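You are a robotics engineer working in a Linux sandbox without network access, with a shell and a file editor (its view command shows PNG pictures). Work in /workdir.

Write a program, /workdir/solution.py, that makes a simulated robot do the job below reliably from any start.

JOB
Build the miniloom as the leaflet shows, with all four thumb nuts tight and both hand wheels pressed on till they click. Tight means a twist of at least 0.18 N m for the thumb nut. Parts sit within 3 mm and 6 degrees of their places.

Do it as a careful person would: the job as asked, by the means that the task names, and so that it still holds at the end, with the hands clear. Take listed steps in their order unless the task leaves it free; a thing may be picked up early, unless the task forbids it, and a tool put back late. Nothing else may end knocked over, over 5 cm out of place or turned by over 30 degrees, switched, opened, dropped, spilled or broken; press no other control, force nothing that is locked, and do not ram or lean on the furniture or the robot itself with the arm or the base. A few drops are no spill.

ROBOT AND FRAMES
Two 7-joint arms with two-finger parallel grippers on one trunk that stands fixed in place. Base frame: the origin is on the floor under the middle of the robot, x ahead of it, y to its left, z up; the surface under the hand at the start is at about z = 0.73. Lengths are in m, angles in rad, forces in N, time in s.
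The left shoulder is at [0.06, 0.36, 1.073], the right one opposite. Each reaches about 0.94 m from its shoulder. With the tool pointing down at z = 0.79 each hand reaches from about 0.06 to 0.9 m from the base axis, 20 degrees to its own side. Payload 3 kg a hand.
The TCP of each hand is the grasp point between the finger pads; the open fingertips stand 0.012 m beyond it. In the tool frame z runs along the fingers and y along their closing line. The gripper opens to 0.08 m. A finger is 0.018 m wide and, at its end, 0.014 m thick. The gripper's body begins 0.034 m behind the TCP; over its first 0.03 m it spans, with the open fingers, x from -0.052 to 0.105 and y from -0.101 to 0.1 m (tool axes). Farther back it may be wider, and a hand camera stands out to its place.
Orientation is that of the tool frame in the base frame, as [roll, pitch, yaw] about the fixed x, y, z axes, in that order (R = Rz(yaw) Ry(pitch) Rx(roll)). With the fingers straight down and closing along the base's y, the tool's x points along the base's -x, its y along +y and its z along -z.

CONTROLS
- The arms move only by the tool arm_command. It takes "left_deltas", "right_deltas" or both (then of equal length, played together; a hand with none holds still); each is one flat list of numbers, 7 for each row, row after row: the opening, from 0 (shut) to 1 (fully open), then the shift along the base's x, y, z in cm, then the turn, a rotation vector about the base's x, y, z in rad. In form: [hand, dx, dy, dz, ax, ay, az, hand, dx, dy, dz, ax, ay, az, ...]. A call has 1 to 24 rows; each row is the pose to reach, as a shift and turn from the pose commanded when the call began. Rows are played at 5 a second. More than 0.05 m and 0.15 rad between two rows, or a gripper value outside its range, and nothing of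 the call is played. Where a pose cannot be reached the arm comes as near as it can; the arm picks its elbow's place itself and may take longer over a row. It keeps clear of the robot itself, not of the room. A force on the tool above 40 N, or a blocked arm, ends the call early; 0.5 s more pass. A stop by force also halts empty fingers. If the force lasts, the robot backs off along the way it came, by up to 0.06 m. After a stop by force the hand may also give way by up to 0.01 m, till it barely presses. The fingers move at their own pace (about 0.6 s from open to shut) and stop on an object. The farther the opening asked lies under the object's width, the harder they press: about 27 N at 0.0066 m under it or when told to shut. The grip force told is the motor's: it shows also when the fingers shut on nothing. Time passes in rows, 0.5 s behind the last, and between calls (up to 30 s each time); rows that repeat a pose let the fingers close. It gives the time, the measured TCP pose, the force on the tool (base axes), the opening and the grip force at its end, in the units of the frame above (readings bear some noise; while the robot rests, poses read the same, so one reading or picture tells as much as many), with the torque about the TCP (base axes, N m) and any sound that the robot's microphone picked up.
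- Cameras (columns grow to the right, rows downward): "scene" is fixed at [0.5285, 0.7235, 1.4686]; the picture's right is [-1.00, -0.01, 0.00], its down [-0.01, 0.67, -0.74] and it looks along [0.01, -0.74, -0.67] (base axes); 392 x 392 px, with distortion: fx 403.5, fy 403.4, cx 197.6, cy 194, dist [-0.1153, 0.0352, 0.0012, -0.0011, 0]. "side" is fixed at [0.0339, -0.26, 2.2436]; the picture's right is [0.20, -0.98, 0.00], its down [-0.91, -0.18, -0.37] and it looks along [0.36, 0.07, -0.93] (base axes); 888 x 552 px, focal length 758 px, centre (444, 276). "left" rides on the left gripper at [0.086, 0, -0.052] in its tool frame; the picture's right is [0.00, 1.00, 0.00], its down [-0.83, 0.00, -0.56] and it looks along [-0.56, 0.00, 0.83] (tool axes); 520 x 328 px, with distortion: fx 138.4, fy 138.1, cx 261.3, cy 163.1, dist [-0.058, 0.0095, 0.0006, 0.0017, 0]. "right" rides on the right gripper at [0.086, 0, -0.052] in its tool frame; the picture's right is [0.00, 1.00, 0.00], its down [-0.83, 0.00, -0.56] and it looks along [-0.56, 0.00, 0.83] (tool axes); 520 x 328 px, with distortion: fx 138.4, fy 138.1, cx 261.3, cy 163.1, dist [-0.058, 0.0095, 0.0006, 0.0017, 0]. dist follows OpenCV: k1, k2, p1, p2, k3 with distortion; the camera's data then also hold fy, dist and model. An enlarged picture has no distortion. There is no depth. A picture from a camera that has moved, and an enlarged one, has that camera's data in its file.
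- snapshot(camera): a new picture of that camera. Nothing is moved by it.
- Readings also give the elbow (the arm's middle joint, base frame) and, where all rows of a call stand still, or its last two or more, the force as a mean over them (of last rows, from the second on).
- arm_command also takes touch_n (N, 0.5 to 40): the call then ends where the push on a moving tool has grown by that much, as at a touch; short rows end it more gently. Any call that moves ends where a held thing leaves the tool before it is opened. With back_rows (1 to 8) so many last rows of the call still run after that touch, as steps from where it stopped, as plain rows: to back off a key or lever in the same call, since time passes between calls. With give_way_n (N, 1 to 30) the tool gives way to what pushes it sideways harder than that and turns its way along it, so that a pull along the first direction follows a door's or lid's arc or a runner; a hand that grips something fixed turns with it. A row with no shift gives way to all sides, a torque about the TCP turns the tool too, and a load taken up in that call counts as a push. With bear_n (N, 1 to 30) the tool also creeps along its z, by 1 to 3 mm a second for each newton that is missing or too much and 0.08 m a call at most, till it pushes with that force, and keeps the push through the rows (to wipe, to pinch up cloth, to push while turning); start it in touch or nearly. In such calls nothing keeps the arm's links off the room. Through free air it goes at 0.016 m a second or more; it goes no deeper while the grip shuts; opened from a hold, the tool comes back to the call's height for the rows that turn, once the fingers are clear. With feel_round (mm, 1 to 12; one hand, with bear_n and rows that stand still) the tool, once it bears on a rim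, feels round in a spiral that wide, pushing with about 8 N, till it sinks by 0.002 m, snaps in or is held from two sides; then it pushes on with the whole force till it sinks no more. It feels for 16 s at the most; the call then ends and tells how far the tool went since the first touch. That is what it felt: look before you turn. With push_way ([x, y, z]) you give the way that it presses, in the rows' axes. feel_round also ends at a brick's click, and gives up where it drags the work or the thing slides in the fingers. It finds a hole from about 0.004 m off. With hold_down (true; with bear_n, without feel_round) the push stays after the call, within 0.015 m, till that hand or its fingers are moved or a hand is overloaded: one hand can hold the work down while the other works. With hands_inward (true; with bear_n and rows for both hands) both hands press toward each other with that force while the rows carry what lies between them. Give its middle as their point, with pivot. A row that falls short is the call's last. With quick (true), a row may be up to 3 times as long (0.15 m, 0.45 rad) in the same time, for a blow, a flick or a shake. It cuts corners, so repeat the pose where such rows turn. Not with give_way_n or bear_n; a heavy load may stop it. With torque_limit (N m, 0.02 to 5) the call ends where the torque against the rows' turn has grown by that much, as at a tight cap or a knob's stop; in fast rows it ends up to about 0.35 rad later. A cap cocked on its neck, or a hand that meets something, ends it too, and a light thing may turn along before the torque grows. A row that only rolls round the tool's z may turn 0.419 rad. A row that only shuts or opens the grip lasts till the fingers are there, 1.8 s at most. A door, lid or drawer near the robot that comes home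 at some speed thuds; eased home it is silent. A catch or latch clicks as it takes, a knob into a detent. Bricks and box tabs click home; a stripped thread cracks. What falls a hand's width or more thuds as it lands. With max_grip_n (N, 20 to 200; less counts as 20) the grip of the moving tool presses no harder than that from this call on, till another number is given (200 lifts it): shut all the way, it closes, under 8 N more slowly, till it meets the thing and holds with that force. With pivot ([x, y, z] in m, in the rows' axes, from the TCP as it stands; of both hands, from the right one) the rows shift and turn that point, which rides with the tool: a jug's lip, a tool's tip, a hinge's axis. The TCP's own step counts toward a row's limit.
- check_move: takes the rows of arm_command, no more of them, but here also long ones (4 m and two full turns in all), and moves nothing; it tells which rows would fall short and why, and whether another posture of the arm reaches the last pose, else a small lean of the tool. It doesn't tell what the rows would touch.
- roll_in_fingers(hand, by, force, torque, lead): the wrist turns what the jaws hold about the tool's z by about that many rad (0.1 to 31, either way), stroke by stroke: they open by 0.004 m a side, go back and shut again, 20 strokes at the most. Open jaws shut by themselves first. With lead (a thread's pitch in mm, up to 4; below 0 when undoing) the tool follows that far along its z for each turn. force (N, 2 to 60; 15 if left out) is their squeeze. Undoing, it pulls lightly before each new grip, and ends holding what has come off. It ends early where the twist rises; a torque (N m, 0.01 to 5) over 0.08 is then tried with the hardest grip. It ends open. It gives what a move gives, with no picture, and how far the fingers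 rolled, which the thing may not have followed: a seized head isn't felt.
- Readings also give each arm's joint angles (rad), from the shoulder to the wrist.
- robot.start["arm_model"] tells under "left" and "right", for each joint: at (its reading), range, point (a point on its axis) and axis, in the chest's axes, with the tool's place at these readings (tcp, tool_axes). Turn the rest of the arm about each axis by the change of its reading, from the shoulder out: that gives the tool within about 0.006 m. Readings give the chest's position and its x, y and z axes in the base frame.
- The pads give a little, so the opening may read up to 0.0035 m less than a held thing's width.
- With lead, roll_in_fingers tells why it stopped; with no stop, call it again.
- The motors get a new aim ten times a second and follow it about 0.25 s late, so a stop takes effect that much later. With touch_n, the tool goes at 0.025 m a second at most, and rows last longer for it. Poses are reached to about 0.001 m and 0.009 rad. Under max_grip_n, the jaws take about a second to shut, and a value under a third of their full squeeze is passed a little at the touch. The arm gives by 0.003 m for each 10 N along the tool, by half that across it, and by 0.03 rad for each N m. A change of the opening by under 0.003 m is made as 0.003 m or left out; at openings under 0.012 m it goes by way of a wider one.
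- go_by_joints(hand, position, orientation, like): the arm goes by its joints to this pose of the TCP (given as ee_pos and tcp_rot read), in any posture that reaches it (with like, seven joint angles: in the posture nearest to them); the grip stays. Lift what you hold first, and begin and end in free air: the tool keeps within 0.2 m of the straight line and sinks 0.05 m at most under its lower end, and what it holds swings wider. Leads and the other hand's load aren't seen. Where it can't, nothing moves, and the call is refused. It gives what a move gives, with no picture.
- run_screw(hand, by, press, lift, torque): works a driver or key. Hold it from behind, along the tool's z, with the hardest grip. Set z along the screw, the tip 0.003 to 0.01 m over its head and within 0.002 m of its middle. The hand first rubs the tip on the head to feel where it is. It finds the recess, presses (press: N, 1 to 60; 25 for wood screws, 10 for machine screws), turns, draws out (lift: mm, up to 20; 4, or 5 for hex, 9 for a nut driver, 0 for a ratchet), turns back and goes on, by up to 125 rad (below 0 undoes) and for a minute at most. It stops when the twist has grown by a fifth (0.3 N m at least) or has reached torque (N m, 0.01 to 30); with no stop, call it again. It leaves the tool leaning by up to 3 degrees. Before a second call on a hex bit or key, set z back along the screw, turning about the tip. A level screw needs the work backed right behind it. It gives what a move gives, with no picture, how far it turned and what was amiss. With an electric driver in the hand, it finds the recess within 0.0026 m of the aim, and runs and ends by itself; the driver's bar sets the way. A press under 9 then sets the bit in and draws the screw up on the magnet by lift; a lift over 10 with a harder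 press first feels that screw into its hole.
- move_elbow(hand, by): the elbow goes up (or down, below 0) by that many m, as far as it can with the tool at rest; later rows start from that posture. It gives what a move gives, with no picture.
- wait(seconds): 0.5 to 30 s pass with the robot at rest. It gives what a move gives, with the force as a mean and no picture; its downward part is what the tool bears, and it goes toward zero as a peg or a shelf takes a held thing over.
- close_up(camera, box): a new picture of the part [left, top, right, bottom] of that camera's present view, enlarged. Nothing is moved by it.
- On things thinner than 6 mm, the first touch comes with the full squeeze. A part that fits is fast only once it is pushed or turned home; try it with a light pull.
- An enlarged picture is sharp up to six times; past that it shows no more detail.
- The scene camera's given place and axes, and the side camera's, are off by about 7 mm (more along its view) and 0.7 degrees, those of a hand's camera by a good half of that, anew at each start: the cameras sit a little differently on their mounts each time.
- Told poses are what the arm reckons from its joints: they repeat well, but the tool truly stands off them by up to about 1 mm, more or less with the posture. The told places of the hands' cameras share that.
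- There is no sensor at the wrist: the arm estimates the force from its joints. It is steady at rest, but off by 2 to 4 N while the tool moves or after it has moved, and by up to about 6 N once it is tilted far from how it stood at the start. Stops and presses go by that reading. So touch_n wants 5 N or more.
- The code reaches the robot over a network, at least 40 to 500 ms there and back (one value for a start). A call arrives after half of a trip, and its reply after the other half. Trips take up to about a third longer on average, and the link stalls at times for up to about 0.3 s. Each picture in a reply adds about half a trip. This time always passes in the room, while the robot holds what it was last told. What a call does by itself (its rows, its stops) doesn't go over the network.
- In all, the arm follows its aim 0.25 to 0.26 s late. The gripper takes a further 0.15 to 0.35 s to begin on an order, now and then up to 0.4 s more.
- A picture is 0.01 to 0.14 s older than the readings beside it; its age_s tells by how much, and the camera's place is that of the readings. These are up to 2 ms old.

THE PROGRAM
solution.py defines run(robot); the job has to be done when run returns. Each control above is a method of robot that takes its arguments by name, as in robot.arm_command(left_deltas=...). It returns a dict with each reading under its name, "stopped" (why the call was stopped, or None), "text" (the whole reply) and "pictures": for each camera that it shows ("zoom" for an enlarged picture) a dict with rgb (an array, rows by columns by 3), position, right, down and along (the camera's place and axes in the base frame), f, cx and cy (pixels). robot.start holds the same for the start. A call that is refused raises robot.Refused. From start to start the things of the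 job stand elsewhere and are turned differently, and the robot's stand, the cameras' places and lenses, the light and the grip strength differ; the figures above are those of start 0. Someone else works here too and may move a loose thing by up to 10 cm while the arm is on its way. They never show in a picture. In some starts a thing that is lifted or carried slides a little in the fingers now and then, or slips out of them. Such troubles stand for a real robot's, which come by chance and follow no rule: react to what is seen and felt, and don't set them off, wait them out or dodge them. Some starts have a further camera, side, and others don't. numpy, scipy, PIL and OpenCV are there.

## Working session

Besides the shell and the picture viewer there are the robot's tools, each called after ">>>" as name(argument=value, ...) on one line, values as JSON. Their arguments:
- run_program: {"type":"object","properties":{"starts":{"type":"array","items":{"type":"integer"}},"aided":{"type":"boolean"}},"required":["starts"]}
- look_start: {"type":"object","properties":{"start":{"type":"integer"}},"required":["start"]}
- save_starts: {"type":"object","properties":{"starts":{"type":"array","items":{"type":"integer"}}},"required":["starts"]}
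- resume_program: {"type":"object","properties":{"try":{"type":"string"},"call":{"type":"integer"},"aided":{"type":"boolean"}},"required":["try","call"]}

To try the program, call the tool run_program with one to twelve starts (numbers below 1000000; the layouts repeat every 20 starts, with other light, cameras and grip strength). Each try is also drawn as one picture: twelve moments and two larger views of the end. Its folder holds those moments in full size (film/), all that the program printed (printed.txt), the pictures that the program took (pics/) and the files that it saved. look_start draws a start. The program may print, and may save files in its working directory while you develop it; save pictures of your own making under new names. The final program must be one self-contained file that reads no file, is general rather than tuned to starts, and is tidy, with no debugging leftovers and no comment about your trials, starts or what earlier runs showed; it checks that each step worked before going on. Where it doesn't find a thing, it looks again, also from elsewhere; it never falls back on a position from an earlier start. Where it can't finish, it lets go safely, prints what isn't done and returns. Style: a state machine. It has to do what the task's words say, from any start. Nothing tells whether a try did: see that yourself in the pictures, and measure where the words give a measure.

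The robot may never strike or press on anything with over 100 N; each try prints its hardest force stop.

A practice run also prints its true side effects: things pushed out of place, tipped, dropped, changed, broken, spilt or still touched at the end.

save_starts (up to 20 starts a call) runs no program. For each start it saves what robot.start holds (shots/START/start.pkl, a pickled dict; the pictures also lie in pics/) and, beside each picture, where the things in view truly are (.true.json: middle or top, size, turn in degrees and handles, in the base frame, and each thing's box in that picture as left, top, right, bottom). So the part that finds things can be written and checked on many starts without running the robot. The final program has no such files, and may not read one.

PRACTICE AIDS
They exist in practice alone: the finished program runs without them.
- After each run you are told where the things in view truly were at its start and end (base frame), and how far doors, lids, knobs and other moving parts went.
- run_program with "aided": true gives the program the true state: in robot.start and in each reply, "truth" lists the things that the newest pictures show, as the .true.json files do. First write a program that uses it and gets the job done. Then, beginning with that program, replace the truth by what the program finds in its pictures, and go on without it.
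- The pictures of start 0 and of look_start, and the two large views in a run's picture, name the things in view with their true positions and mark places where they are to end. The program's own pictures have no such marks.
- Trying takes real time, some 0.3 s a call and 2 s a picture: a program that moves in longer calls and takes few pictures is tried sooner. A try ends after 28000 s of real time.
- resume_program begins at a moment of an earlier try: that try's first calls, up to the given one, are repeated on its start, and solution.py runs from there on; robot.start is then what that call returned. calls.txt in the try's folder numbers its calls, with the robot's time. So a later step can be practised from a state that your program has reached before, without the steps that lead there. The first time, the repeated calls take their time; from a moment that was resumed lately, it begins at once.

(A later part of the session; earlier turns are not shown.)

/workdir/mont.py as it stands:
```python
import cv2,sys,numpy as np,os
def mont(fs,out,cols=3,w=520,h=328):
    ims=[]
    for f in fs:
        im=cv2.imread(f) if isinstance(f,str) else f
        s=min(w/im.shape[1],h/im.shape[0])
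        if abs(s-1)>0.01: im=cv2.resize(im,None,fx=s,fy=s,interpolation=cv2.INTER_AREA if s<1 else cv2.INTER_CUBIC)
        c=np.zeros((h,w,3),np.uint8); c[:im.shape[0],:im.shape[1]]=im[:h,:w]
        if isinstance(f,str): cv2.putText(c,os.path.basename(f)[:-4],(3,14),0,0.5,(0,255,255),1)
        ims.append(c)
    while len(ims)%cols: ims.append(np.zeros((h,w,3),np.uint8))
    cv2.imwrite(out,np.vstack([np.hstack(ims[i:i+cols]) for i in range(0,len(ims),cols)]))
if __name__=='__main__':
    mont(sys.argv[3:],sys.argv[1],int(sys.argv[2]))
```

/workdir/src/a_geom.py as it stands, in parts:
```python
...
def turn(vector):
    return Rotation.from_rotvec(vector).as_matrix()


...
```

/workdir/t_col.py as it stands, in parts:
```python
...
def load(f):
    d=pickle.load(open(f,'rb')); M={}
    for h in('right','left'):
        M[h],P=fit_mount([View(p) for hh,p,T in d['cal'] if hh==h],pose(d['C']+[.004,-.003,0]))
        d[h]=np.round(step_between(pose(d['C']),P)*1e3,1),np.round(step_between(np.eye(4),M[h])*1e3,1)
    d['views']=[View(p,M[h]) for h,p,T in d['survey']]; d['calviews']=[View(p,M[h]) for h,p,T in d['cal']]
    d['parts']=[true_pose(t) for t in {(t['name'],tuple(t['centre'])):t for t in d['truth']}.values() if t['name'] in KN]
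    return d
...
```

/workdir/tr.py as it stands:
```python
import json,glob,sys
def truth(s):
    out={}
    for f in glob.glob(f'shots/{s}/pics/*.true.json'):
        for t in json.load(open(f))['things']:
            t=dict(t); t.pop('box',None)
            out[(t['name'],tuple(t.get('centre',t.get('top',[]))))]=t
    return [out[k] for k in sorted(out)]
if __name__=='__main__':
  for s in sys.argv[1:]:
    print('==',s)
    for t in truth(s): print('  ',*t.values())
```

```bash
cd /workdir && cat x_dev.py res.sh build.sh lg.sh ed.py; cat /tmp/e.py; ./lg.sh 017 | tail -30; ls runs/017_start16 | tail -30
```

```text
# ======== dev hooks
import pickle,time,zlib,base64
DEV={'calls':0,'n':0,'t':time.time(),'reply':{}}
def r1(x,n=1): return np.round(np.asarray(x,float),n).tolist()
class Spy:
    def __init__(s,r): s._r=r; s.start=r.start; s.Refused=r.Refused
    def __getattr__(s,n):
        def f(**k):
            DEV['calls']+=1; r=getattr(s._r,n)(**k)
            if 'time_s' in r: DEV['reply']=r
            if r.get('stopped'): log('   stop:',r['stopped'][:110])
            if n=='check_move' and 'fall short' in r['text']: log('   check:',r['text'][:260])
            for l in r['text'].split('\n'):
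                if any(w in l for w in ('sound','click','thud','crack','hear')): log('   heard:',l[:200])
            return r
        return f
LOG=open('log.txt','w')
def log(*a): print(*a,file=LOG,flush=True)
def draw(name,views,bodies,others=()):
    ims=[]
    for v in views:
        s=min(780/v.rgb.shape[1],492/v.rgb.shape[0]); im=cv2.resize(v.rgb[...,::-1].astype(np.uint8),None,fx=s,fy=s,interpolation=cv2.INTER_CUBIC)
        bl=v.blockers; v.blockers=bl[:2]; bs=bl[2:]+bodies
        for i,(sh,T) in enumerate(bs):
            e=Edges(v,sh,T,[b for k,b in enumerate(bs) if k!=i]+list(others))
            for p,o in zip(v.project(carry(T,sh.points[e.index]))[0],e.outline): cv2.circle(im,tuple(int(x) for x in ((p+.5)*s-.5)*16),14,((255,0,255) if i==0 else (255,0,0)) if o else (255,255,0),-1,cv2.LINE_AA,4)
        v.blockers=bl; c=np.zeros((492,780,3),np.uint8); c[:im.shape[0],:im.shape[1]]=im[:492,:780]; ims.append(c)
    cv2.imwrite(f"o{DEV['calls']:03d}_{name}.jpg",np.hstack(ims))
_locate,_fit_held,_fit_loom,_step=locate,fit_held,fit_loom,Builder.step
def locate(kind,frame,views,others,spread):
    s,F=_locate(kind,frame,views,others,spread)
    if len(views)<3:
        log('   locate',kind,r1(s,2),r1(step_between(frame,F)*1e3))
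        if kind==DEV['B'].job.kind or s<.35: draw(kind,views,[(SHAPES[kind],F)],others)
    else: DEV.setdefault('sure',{})[F.tobytes()]=s
    return s,F
def fit_held(part,held,tool,views,others):
    F=_fit_held(part,held,tool,views,others); log('   held',r1([F.quality,F.weakest],2),F.count,r1(step_between(held,F.frame)*1e3)); return F
def fit_loom(bench,views,spread):
    F=_fit_loom(bench,views,spread); log('   loom',r1([F.quality,F.weakest],2),F.count,r1(step_between(bench.origin,F.frame)*1e3))
    draw('loom',views[-2:],[(bench.plate.shape,F.frame)]+[(p.shape,F.frame@p.seat) for p in bench.fitted]); return F
class Pk(pickle.Pickler):
    def persistent_id(s,o):
        if isinstance(o,Spy): return ('robot',)
        if isinstance(o,type) and globals().get(o.__name__) is o and o.__name__!='Rotation': return ('class',o.__name__)
        if isinstance(o,Shape) and o in SHAPES.values(): return ('shape',next(k for k,v in SHAPES.items() if v is o))
        if isinstance(o,np.ndarray) and o.size>20000: return ('zeros',o.shape)
def unpk(f,robot):
    class U(pickle.Unpickler):
        def persistent_load(s,p): return robot if p[0]=='robot' else globals()[p[1]] if p[0]=='class' else SHAPES[p[1]] if p[0]=='shape' else np.zeros(p[1],np.float32)
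    return U(f).load()
def dstep(B,state):
    n=state.__name__; DEV['B']=B; j=B.job; x=''
    if j:
        for st in (j.source,j.target): st.__dict__.pop('crowd',None)
    with open(f"s{DEV['calls']:03d}.pkl",'wb') as f: Pk(f).dump((B,n))
    if n=='approach':
        g=j.grasp.tool; x=f"== {j.hand} {j.kind} mid {inverse(g)[0,3]*1e3:.0f} pitch {np.degrees(np.arcsin(g[2,0])):.0f} cost {j.cost:.1f} from {r1((j.part.centre-B.bench.origin[:3,3])*1e3,0)} to {r1((j.target.frame[:3,3]-B.bench.origin[:3,3])*1e3,0)} {'ASIDE' if j.target.seat is None else ''}"
    elif B.held is not None and n not in('lift','carry','recover'): x=f"short {B.shortfall():.1f} err {r1(step_between(B.goal(B.shortfall()),B.arm.pose)*1e3)} F {r1(B.arm.force)} w {B.arm.width*1e3:.1f}"
    log(f"{DEV['calls']} t{DEV['reply'].get('time_s',0):.0f} r{time.time()-DEV['t']:.0f} {n}",x)
    if STOP(B,n): return None
    out=_step(B,state)
    if n in('survey','search'): log('   found',*[f"{p.kind}{r1((p.centre-B.bench.origin[:3,3])[:2]*1e3,0)}{DEV.get('sure',{}).get(p.frame.tobytes(),0):.2f}".replace('.0,',',').replace('.0]',']') for p in B.bench.loose+B.bench.fixed[-1:]],'MISSING',[k for k in SEATS if B.bench.unfound(k)])
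    return out
Builder.step=dstep
def STOP(B,n): return False
RESUME=None
def EXP(B,n): return getattr(B,n)
def run(robot):
    robot=Spy(robot)
    if RESUME is None: return Builder(robot).run()
    import io
    B,n=unpk(io.BytesIO(zlib.decompress(base64.b64decode(RESUME[1]))),robot); DEV['calls']=RESUME[0]; DEV['B']=B
    state=EXP(B,n)
    while state: state=B.step(state)
def st(B,tag='',a=None):
    r=DEV['reply']; a=a or B.arm; print(tag,f"t{r['time_s']:.0f} r{time.time()-DEV['t']:.0f} short {B.shortfall():.1f} err {r1(step_between(B.goal(B.shortfall()),B.arm.pose)*1e3)} F {r1(a.force)} T {r[a.hand+'_wrist_torque']} w {a.width*1e3:.1f}")
def txt(): t=DEV['reply']['text']; print('  >>',' | '.join(l for l in t.split('\n') if not l.startswith(('left_','right_','time_s','chest','Waits')))[:700])
#!/bin/bash
# res.sh RUNDIR CALL [extra files]: build a solution that resumes from a saved state
cd /workdir; python3 -c "
import zlib,base64,sys
print('RESUME=(%d,%r)'%(int('$2'),base64.b64encode(zlib.compress(open('runs/$1/s%03d.pkl'%int('$2'),'rb').read())).decode()))" > /tmp/res.py; shift; shift; ./build.sh x_dev.py /tmp/res.py "$@"
#!/bin/bash
cd /workdir; cat src/*.py "$@" > solution.py; python3 -m py_compile solution.py
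#!/bin/bash
# lg.sh RUN [from] [to]: condensed log
cd /workdir/runs/$1* ; awk -v a=${2:-0} -v b=${3:-9999} '/^[0-9]/{c=$1} c>=a&&c<=b' log.txt | grep -vE '^[0-9]+ t[0-9]+ r[0-9]+ (plan|grasp|lift|carry|inspect|check|sight|align) ' | sed -E 's/-?0\.0([],])/0\1/g; s/\.0([],])/\1/g; s/, / /g; s/the force on the tool changed by as much.*/touch/' | cut -c1-${W:-170}
def ed(p,*pairs):
    p='/workdir/'+p; s=open(p).read()
    for a,b in zip(pairs[::2],pairs[1::2]):
        assert s.count(a)>=1,('missing',a)
        s=s.replace(a,b)
    open(p,'w').write(s)
def sub(p,start,end,new):
    p='/workdir/'+p; s=open(p).read(); i=s.index(start); j=s.index(end,i+1) if end else len(s)
    open(p,'w').write(s[:i]+new+s[j:])
def EXP(B,n):
    a=B.arm; R=B.robot; B.held=inverse(B.job.grasp.tool); B.braced=False
    def see():
        T=a.pose@B.held; v=a.look(carry(T,SHAPES['nut'].corners*2)); F=fit([(SHAPES['nut'],ALONE)],T,[v],[],(.3,.3,4,.1,.1,.1),(4,3,2,1,1)); print('   nut',r1(F.quality,2),r1((F.frame[2,3]-.75)*1e3-94))
    def raw(rows,**k): return a.read(R.arm_command(**{a.hand+'_deltas':[float(x) for r in rows for x in r]},**k))
    def tz(): return DEV['reply'][a.hand+'_wrist_torque'][2]
    def q7(): return DEV['reply'][a.hand+'_joint angles'][6]
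    def rolls(g,ang,dz=0,step=.41): return [[g,0,0,dz,0,0,-x] for x in np.linspace(0,ang,int(abs(ang)/step)+2)[1:]]
    a.move(B.goal(15),B.goal(0),stride=.002,touch_n=6); st(B,'touch'); h=B.shortfall()
    for i in range(9):
        ang=1.75-q7()
        raw([[0,0,0,0,0,0,0],[0,0,0,-.08,0,0,0]]+rolls(0,ang,-.08)); st(B,f'fwd {ang:.2f} q7 {q7()}'); h=max(h-ang/6.28,0)
        raw([[.46,0,0,0,0,0,0]]+rolls(.46,-5.0)); a.opening=.037
        T=pose(B.goal(h)[:3,3],turn(Z*lean_and_yaw(a.hand,a.pose)[1])@DOWN); e=r1(step_between(T,a.pose)*1e3); a.play([T]); print('   back',q7(),e)
        if i%2==0 or i>6: see()
    for g in (.46,0):
        o=[]; raw([[g,0,0,0,0,0,0]]*2)
        for i in range(7): raw(rolls(g,.08,0,.03)+[[g,0,0,0,0,0,-.08]]*2); o.append(tz())
        print('tz',g,o)
        for lim in (.15,.25,.35,.5,.7):
            t0=tz(); q=q7(); s=raw(rolls(g,.25,0,.03),torque_limit=lim); print('  lim',lim,bool(s),t0,tz(),r1(q7()-q,3))
            if not g: raw([[.46,0,0,0,0,0,0]]*2+[[0,0,0,0,0,0,0]]*2)
    b=B.bench
    for p in [p for p in b.loose if p.kind=='nut' and p is not B.job.part]: b.loose.remove(p); b.fixed.append(p)
    s=B.release()
    for seat in b.free_seats('nut'): b.fitted.append(Body('nut',b.plate.frame@seat,seat))
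    s=B.plan
    while s and s.__name__!='insert': s=B.step(s)
    a=B.arm; st(B,'wheel')
    a.move(B.goal(15),B.goal(-4),stride=.002,touch_n=7); st(B,'touch'); B.views=[]; B.measure(3)
    for i in range(9):
        a.move(shifted(a.pose,Y*.002),stride=.001); st(B,'push'); txt(); print('     L',DEV['reply']['left_force'],DEV['reply']['left_ee_pos'])
        if a.force[1]<-31: break
    a.move(shifted(a.pose,Y*a.force[1]*.00035)); st(B,'ease'); a.grip(.055); a.move(shifted(a.pose,(Z-Y)*.03)); B.unbrace()
    a.move(shifted(a.pose,Z*.15)); B.park(B.arms['left']); T=B.goal()@B.held
    a.move(pose(T[:3,3]+Z*.14,DOWN)@at(-86,0,52)); v=a.look(carry(T,SHAPES['wheel'].corners*2)); draw('wheel',[v],[(SHAPES['wheel'],T)]+[tuple(p) for p in b.fitted])
   stop: stopped in row 10 (right hand): touch
   stop: stopped in row 5 (right hand): the torque grew by the amount asked; the commanded pose is now the measured one
   stop: stopped in row 4 (right hand): the torque grew by the amount asked; the commanded pose is now the measured one
   stop: stopped in row 9 (right hand): the torque grew by the amount asked; the commanded pose is now the measured one
314 t671 r450 approach == right wheel mid -5 pitch -34 cost 2.2 from [-156 -392 11] to [-65 -106 46] 
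   locate wheel 0.81 [0.7 2.2 0 0 0 26]
   held [0.97 0.95] 103 [-1.7 -1.1 -0.9 0.2 1.8 0]
   loom [0.9 0.84] 236 [-1.2 -0.3 -0.3 0.5 -0.5 8.5]
325 t690 r465 brace short 31.4 err [1.1 0 2.1 2.9 0.9 -8.5] F [-1.3 -3.4 1.6] w 40.8
   held [0.97 0.96] 100 [-0.1 -0.3 0.3 0 2.9 -0.1]
   loom [0.77 0.68] 252 [-0.5 0 -0.2 0.3 -0.8 8.8]
   stop: stopped in row 14 (right hand): touch
   held [0.99 0.98] 100 [0.2 0 -0.4 0 -1.4 0]
   loom [0.87 0.84] 243 [-0.2 -0.1 0.1 -0.2 -1 9.1]
   heard: heard: snap
calls.txt
film
film.png
log.txt
o319_wheel.jpg
o325_loom.jpg
o331_loom.jpg
o333_loom.jpg
o352_wheel.jpg
pics
printed.txt
s314.pkl
s317.pkl
s319.pkl
s322.pkl
s323.pkl
s325.pkl
s329.pkl
solution.py
```

View /workdir/runs/017_start16/o352_wheel.jpg

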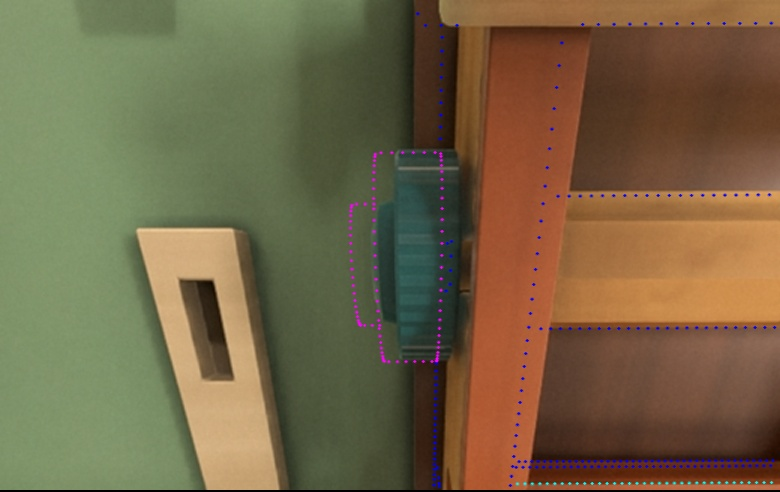

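View /workdir/runs/017_start16/film.png

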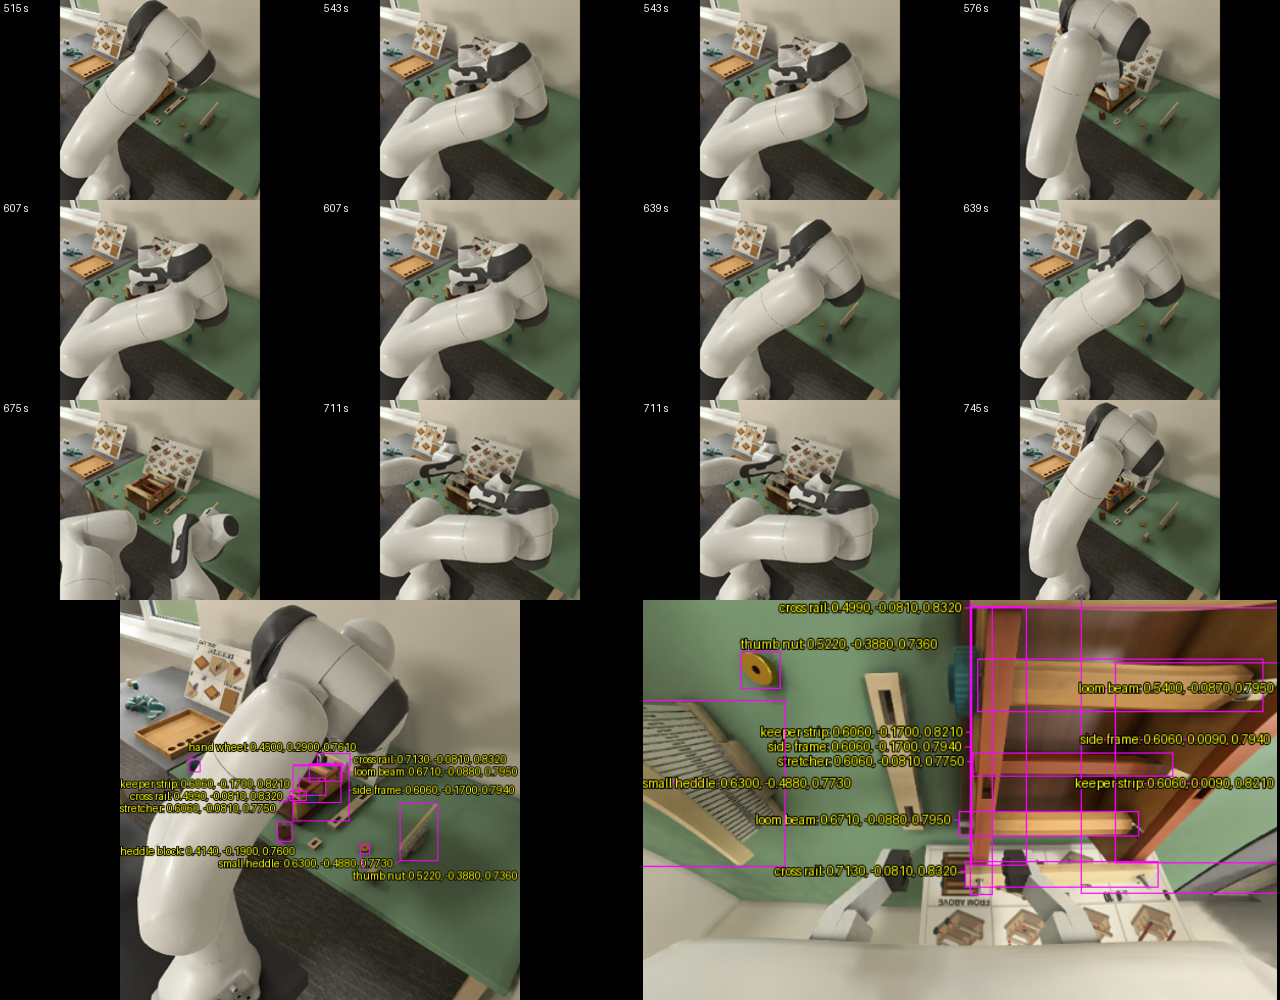

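View /workdir/pics/leaflet.png

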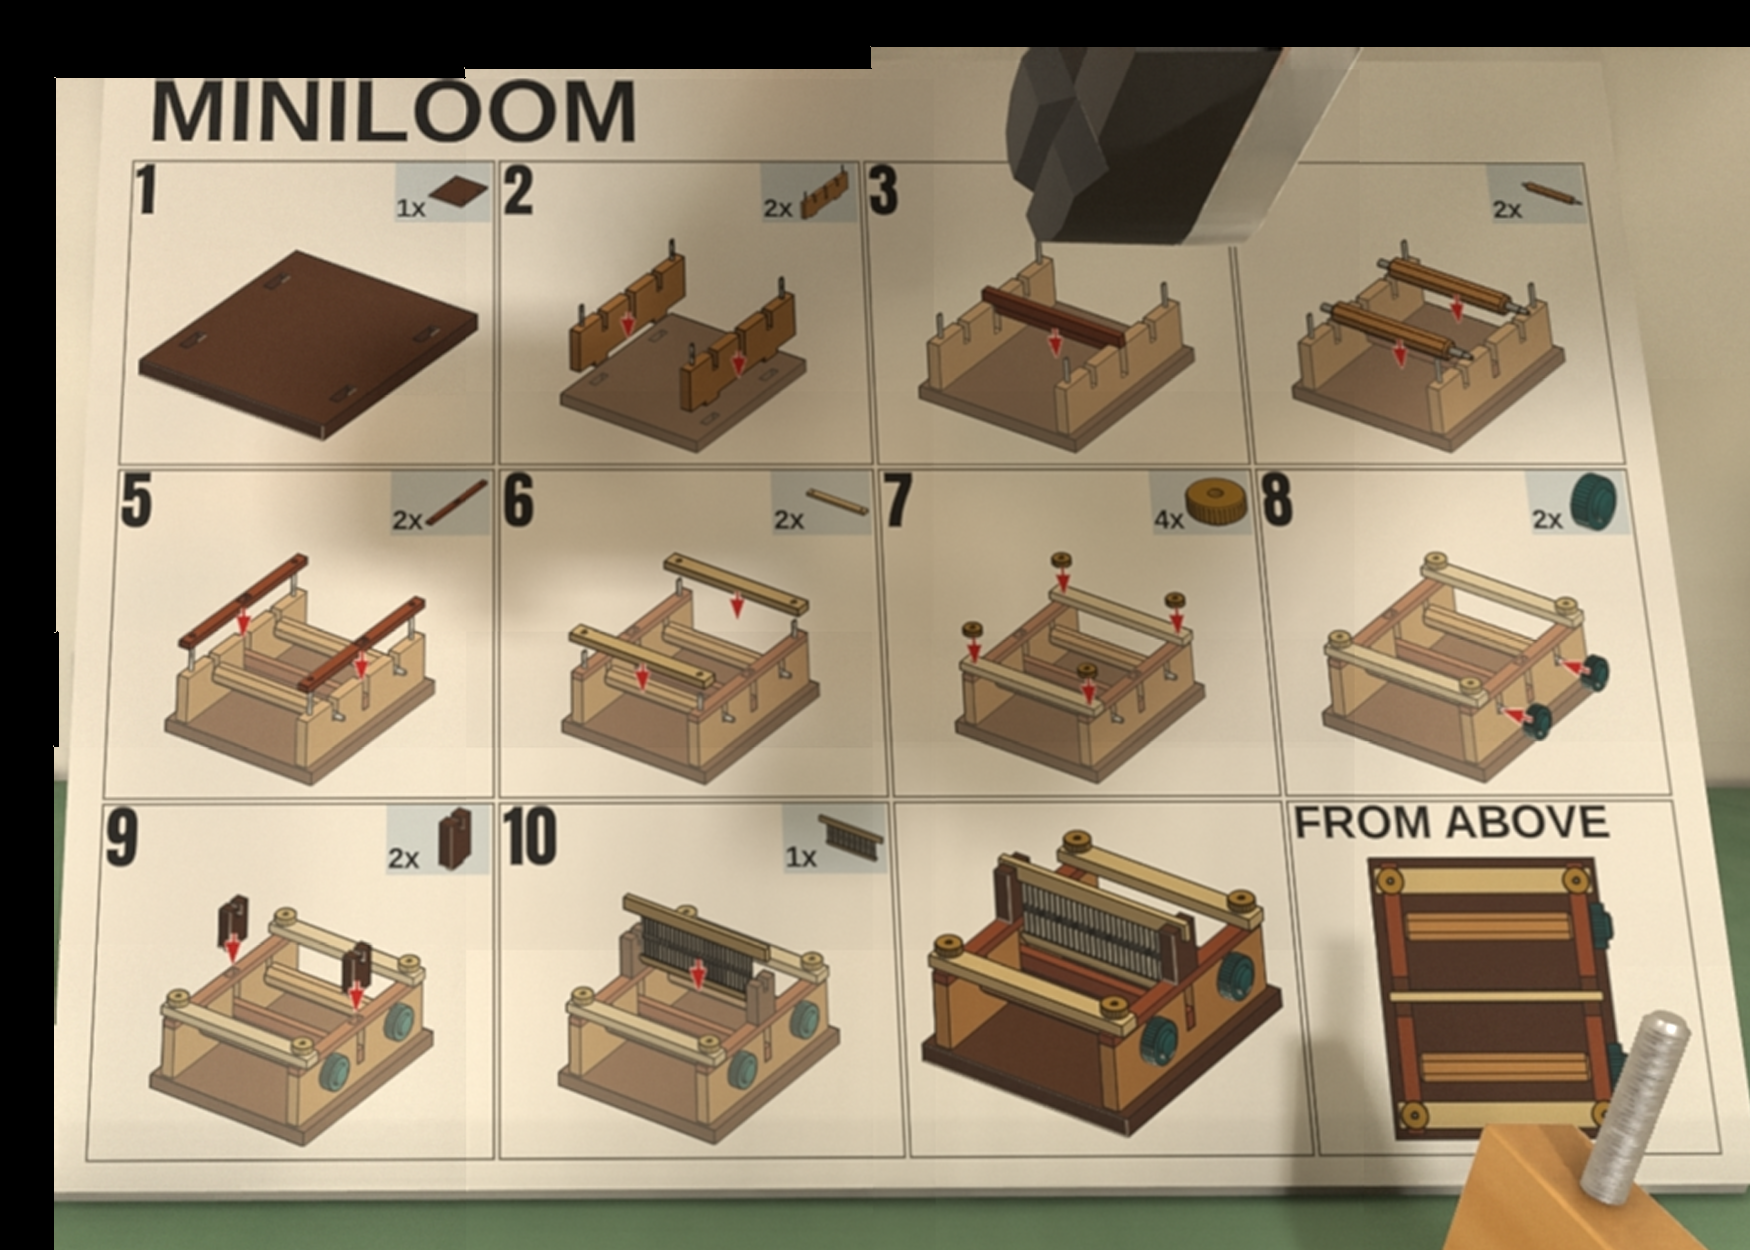

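```bash
cd /workdir; ls runs/017_start16/film runs/017_start16/pics | head -40; tail -5 runs/017_start16/calls.txt | cut -c1-300; python3 tr.py 16 | cut -c1-220; nproc
```

```text
runs/017_start16/film:
00_515s.png
01_543s.png
02_543s.png
03_576s.png
04_607s.png
05_607s.png
06_639s.png
07_639s.png
08_675s.png
09_711s.png
10_711s.png
11_745s.png

runs/017_start16/pics:
291_zoom.json
291_zoom.png
296_zoom.json
296_zoom.png
304_zoom.json
304_zoom.png
311_zoom.json
311_zoom.png
319_zoom.json
319_zoom.png
323_zoom.json
323_zoom.png
327_zoom.json
327_zoom.png
367_zoom.json
367_zoom.png
368_zoom.json
368_zoom.png
374_zoom.json
374_zoom.png
380_zoom.json
380_zoom.png
382_zoom.json
382_zoom.png
402_zoom.json
348 732.3 s arm_command
349 738.3 s arm_command
350 740.8 s arm_command
351 744.6 s arm_command
352 744.8 s close_up
== 16
   cross rail [0.542, -0.579, 0.736] [0.21, 0.024, 0.012] 10.0 0 [0.73, 0.742]
   cross rail [0.618, 0.191, 0.736] [0.21, 0.024, 0.012] 2.0 0 [0.73, 0.742]
   hand wheel [0.45, 0.29, 0.761] [0.042, 0.042, 0.02] 90.0 90 [0.74, 0.782]
   heddle block [0.414, -0.19, 0.76] [0.016, 0.036, 0.061] -142.0 0 [0.73, 0.791]
   heddle block [0.524, 0.252, 0.76] [0.016, 0.036, 0.061] -19.0 0 [0.73, 0.791]
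   keeper strip [0.634, 0.147, 0.735] [0.016, 0.25, 0.01] -89.0 0 [0.73, 0.74]
   keeper strip [0.657, -0.311, 0.735] [0.016, 0.25, 0.01] -91.0 0 [0.73, 0.74]
   loom beam [0.659, 0.269, 0.743] [0.026, 0.026, 0.211] -92.0 90 [0.73, 0.756]
   loom beam [0.732, -0.395, 0.743] [0.026, 0.026, 0.211] -77.0 90 [0.73, 0.756]
   side frame [0.63, -0.265, 0.79] [0.016, 0.25, 0.114] -90.0 0 [0.733, 0.847]
   side frame [0.63, 0.095, 0.79] [0.016, 0.25, 0.114] -90.0 0 [0.733, 0.847]
   small heddle [0.63, -0.488, 0.773] [0.204, 0.008, 0.082] 0.0 0 [0.732, 0.814]
   stretcher [0.63, 0.318, 0.747] [0.196, 0.012, 0.03] 0.0 0 [0.732, 0.762]
   thumb nut [0.43, -0.04, 0.736] [0.026, 0.026, 0.012] -142.0 0 [0.73, 0.742]
   thumb nut [0.434, 0.23, 0.736] [0.026, 0.026, 0.012] 140.0 0 [0.73, 0.742]
   thumb nut [0.522, -0.388, 0.736] [0.026, 0.026, 0.012] -128.0 0 [0.73, 0.742]
2
```

```bash
cd /workdir
ls shots | tr '\n' ' '; python3 -c "
import pickle
s=pickle.load(open('shots/0/start.pkl','rb'))
print([k for k in s])
for h in ('left','right'):
    m=s['arm_model'][h]
    print(h, m if not isinstance(m,dict) else {k:v for k,v in m.items() if k!='joints'})
    for j in m.get('joints',[]): print('  ',j)
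print(s['text'][-900:])
"; cat dev.py t_plan.py tp.sh
```

```text
0 1 10 11 12 13 14 15 16 17 18 19 2 3 4 5 6 7 8 9 ['stopped', 'text', 'time_s', 'left_ee_pos', 'left_tcp_rot', 'left_force', 'left_wrist_torque', 'left_grip_width', 'left_gripper_force', 'left_joint angles', 'left_elbow', 'right_ee_pos', 'right_tcp_rot', 'right_force', 'right_wrist_torque', 'right_grip_width', 'right_gripper_force', 'right_joint angles', 'right_elbow', 'chest position', 'chest axes', 'pictures', 'arm_model']
left {'at': [0.23318, 0.25307, 0.10385, 1.81619, -0.02932, 1.07408, 0.3475], 'range': [[-2.86234, 2.86234], [-1.72788, 1.72788], [-2.86234, 2.86234], [0.10472, 3.03687], [-2.86234, 2.86234], [-0.57596, 3.12414], [-3.64774, 2.07694]], 'point': [[0.06, 0.36, 0.0], [0.06, 0.36, 0.0], [0.137, 0.3417, 0.3059], [0.2123, 0.3151, 0.2854], [0.5674, 0.1889, 0.1748], [0.5674, 0.1889, 0.1748], [0.6501, 0.1589, 0.0678]], 'axis': [[0.0, 0.0, -1.0], [0.231, 0.973, 0.0], [-0.2436, 0.0578, -0.9682], [0.3274, 0.9445, -0.026], [-0.8264, 0.2996, 0.4768], [0.3407, 0.9402, -0.0001], [0.0003, 0.0, 1.0]], 'slides': [False, False, False, False, False, False, False], 'tcp': [0.6501, 0.1589, -0.0322], 'tool_axes': [[-1.0, 0.0001, 0.0003], [0.0001, 1.0, 0.0], [-0.0003, 0.0, -1.0]]}
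right {'at': [0.16179, -0.38554, 0.09303, 2.63353, 0.04503, 0.89378, 0.21869], 'range': [[-2.86234, 2.86234], [-1.72788, 1.72788], [-2.86234, 2.86234], [0.10472, 3.03687], [-2.86234, 2.86234], [-0.57596, 3.12414], [-3.64774, 2.07694]], 'point': [[0.06, -0.36, 0.0], [0.06, -0.36, 0.0], [-0.0573, -0.3791, 0.2928], [0.0166, -0.3593, 0.3237], [0.3581, -0.2792, 0.1469], [0.3581, -0.2792, 0.1469], [0.4438, -0.2601, 0.0398]], 'axis': [[0.0, 0.0, 1.0], [-0.1611, 0.9869, 0.0], [-0.3712, -0.0606, 0.9266], [-0.2453, 0.9688, -0.0349], [0.76, 0.1698, -0.6274], [-0.218, 0.976, 0.0001], [-0.0012, -0.0002, -1.0]], 'slides': [False, False, False, False, False, False, False], 'tcp': [0.4437, -0.2601, -0.0602], 'tool_axes': [[-1.0, -0.0011, 0.0012], [-0.0011, 1.0, -0.0002], [-0.0012, -0.0002, -1.0]]}
time_s: 0.0
left_ee_pos: [0.6501, 0.1588, 1.0408]
left_tcp_rot: [-3.141, 0.0, -3.141]
left_force: [0.0, 0.0, 0.0]
left_wrist_torque: [0.0, 0.0, 0.0]
left_grip_width: 0.0801
left_gripper_force: 0.1
left_joint angles: [0.234, 0.253, 0.105, 1.817, -0.03, 1.073, 0.347]
left_elbow: [0.212, 0.3152, 1.3581]
right_ee_pos: [0.4435, -0.2602, 1.0126]
right_tcp_rot: [-3.141, -0.001, 3.142]
right_force: [0.0, 0.0, 0.0]
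right_wrist_torque: [0.0, 0.0, 0.0]
right_grip_width: 0.0801
right_gripper_force: 0.0
right_joint angles: [0.162, -0.386, 0.093, 2.634, 0.045, 0.894, 0.218]
right_elbow: [0.0172, -0.359, 1.3969]
chest position: [0.0, -0.0001, 1.0728]
chest axes: [[1.0, -0.0002, 0.0], [0.0002, 1.0, 0.0], [0.0, 0.0, 1.0]]
import glob,json,os,sys
for _f in sorted(glob.glob('/workdir/src/*.py')): exec(compile(open(_f).read(),_f,'exec'))
from mont import mont
def pic(f):
    j=json.load(open(f[:-3]+'json')); j['rgb']=cv2.imread(f)[...,::-1].copy(); return j
def ray(v,px):
    d=np.r_[(np.array(px)-v.centre)/v.focal,1]; return v.camera[:3,:3]@d
def hit(v,px,axis,val):
    d=ray(v,px); return v.eye+d*(val-v.eye[axis])/d[axis]
def overlay(v,bodies,s=2,others=()):
    im=cv2.resize(v.rgb[...,::-1].astype(np.uint8),None,fx=s,fy=s,interpolation=cv2.INTER_CUBIC)
    for i,(sh,T) in enumerate(bodies):
        e=Edges(v,sh,T,[b for k,b in enumerate(bodies) if k!=i]+list(others))
        px=v.project(carry(T,sh.points[e.index]))[0]
        for p,o in zip(px,e.outline): cv2.circle(im,tuple(np.int32(((p+.5)*s-.5)*16)),12,(255,0,255) if o else (255,255,0),-1,cv2.LINE_AA,4)
    return im
def ortho(v,origin,u,w,ur,wr,ppm=4,grid=10):
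    a=np.arange(ur[0]*ppm,ur[1]*ppm)/ppm; b=np.arange(wr[1]*ppm,wr[0]*ppm,-1)/ppm
    P=np.array(origin)+MM*(a[None,:,None]*np.array(u)+b[:,None,None]*np.array(w))
    px,ok=v.project(P); im=(sample(v.rgb,px)*ok[...,None])[...,::-1].astype(np.uint8).copy(); o=im.copy()
    for i,x in enumerate(a):
        if x%grid==0: o[:,i]=255; cv2.putText(im,f'{x:.0f}',(i+1,10),0,0.33,(0,255,255),1) if x%(2*grid)==0 else 0
    for i,x in enumerate(b):
        if x%grid==0: o[i]=255; cv2.putText(im,f'{x:.0f}',(1,i-1),0,0.33,(0,255,255),1)
    return cv2.addWeighted(im,0.8,o,0.2,0)
from t_col import *
from tr import truth
import time
def bench_of(s):
    T=truth(s); c=np.mean([t['centre'] for t in T if t['name']=='side frame'],0)
    b=Bench(pose((c[0]-.025,c[1],.75))); b.fixed.append(Body('leaflet',b.origin@at(200,0,-20)))
    b.loose=[Body(k,b.origin@p) for k,p in RESTING]+[Body(*true_pose(t)) for t in T if KN.get(t['name']) not in (None,'frame','wheel','heddle')]
    return b
def simulate(b,s):
    P=Planner(b); out=[]; t=time.time()
    for i in range(32):
        k=b.next_kind()
        if not k: break
        if not any(p.kind==k for p in b.loose):
            st=b.free_seats(k)[0]; b.fitted.append(Body(k,b.plate.frame@st,st)); continue
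        j=P.next_transfer(k)
        if not j: out.append('STUCK '+k); break
        g=j.grasp.tool; pitch=np.degrees(np.arcsin(g[2,0])); mid=inverse(g)[0,3]*1e3
        d=f"{j.hand[0].upper()}{j.kind[:3]}"+(f"({mid:.0f},{pitch:.0f}){j.cost:.1f}" if j.cost>2.5 or j.target.seat is None else '')
        j.part.frame=j.target.frame
        if j.target.seat is None: d='*'+d+str(np.round((j.part.centre-b.plate.centre)[:2]*1e3).astype(int).tolist())
        else: j.part.seat=j.target.seat; b.loose.remove(j.part); b.fitted.append(j.part)
        out.append(d)
    print(s,f'{time.time()-t:.0f}s',*out,flush=True)
if __name__=='__main__':
    for s in sys.argv[1:] or range(20): simulate(bench_of(s),s)
export OMP_NUM_THREADS=1 OPENBLAS_NUM_THREADS=1; (timeout 500 python3 t_plan.py $(seq 0 9) > /tmp/a 2>&1 &  timeout 500 python3 t_plan.py $(seq 10 19) >/tmp/b 2>&1; wait); cat /tmp/a /tmp/b
```

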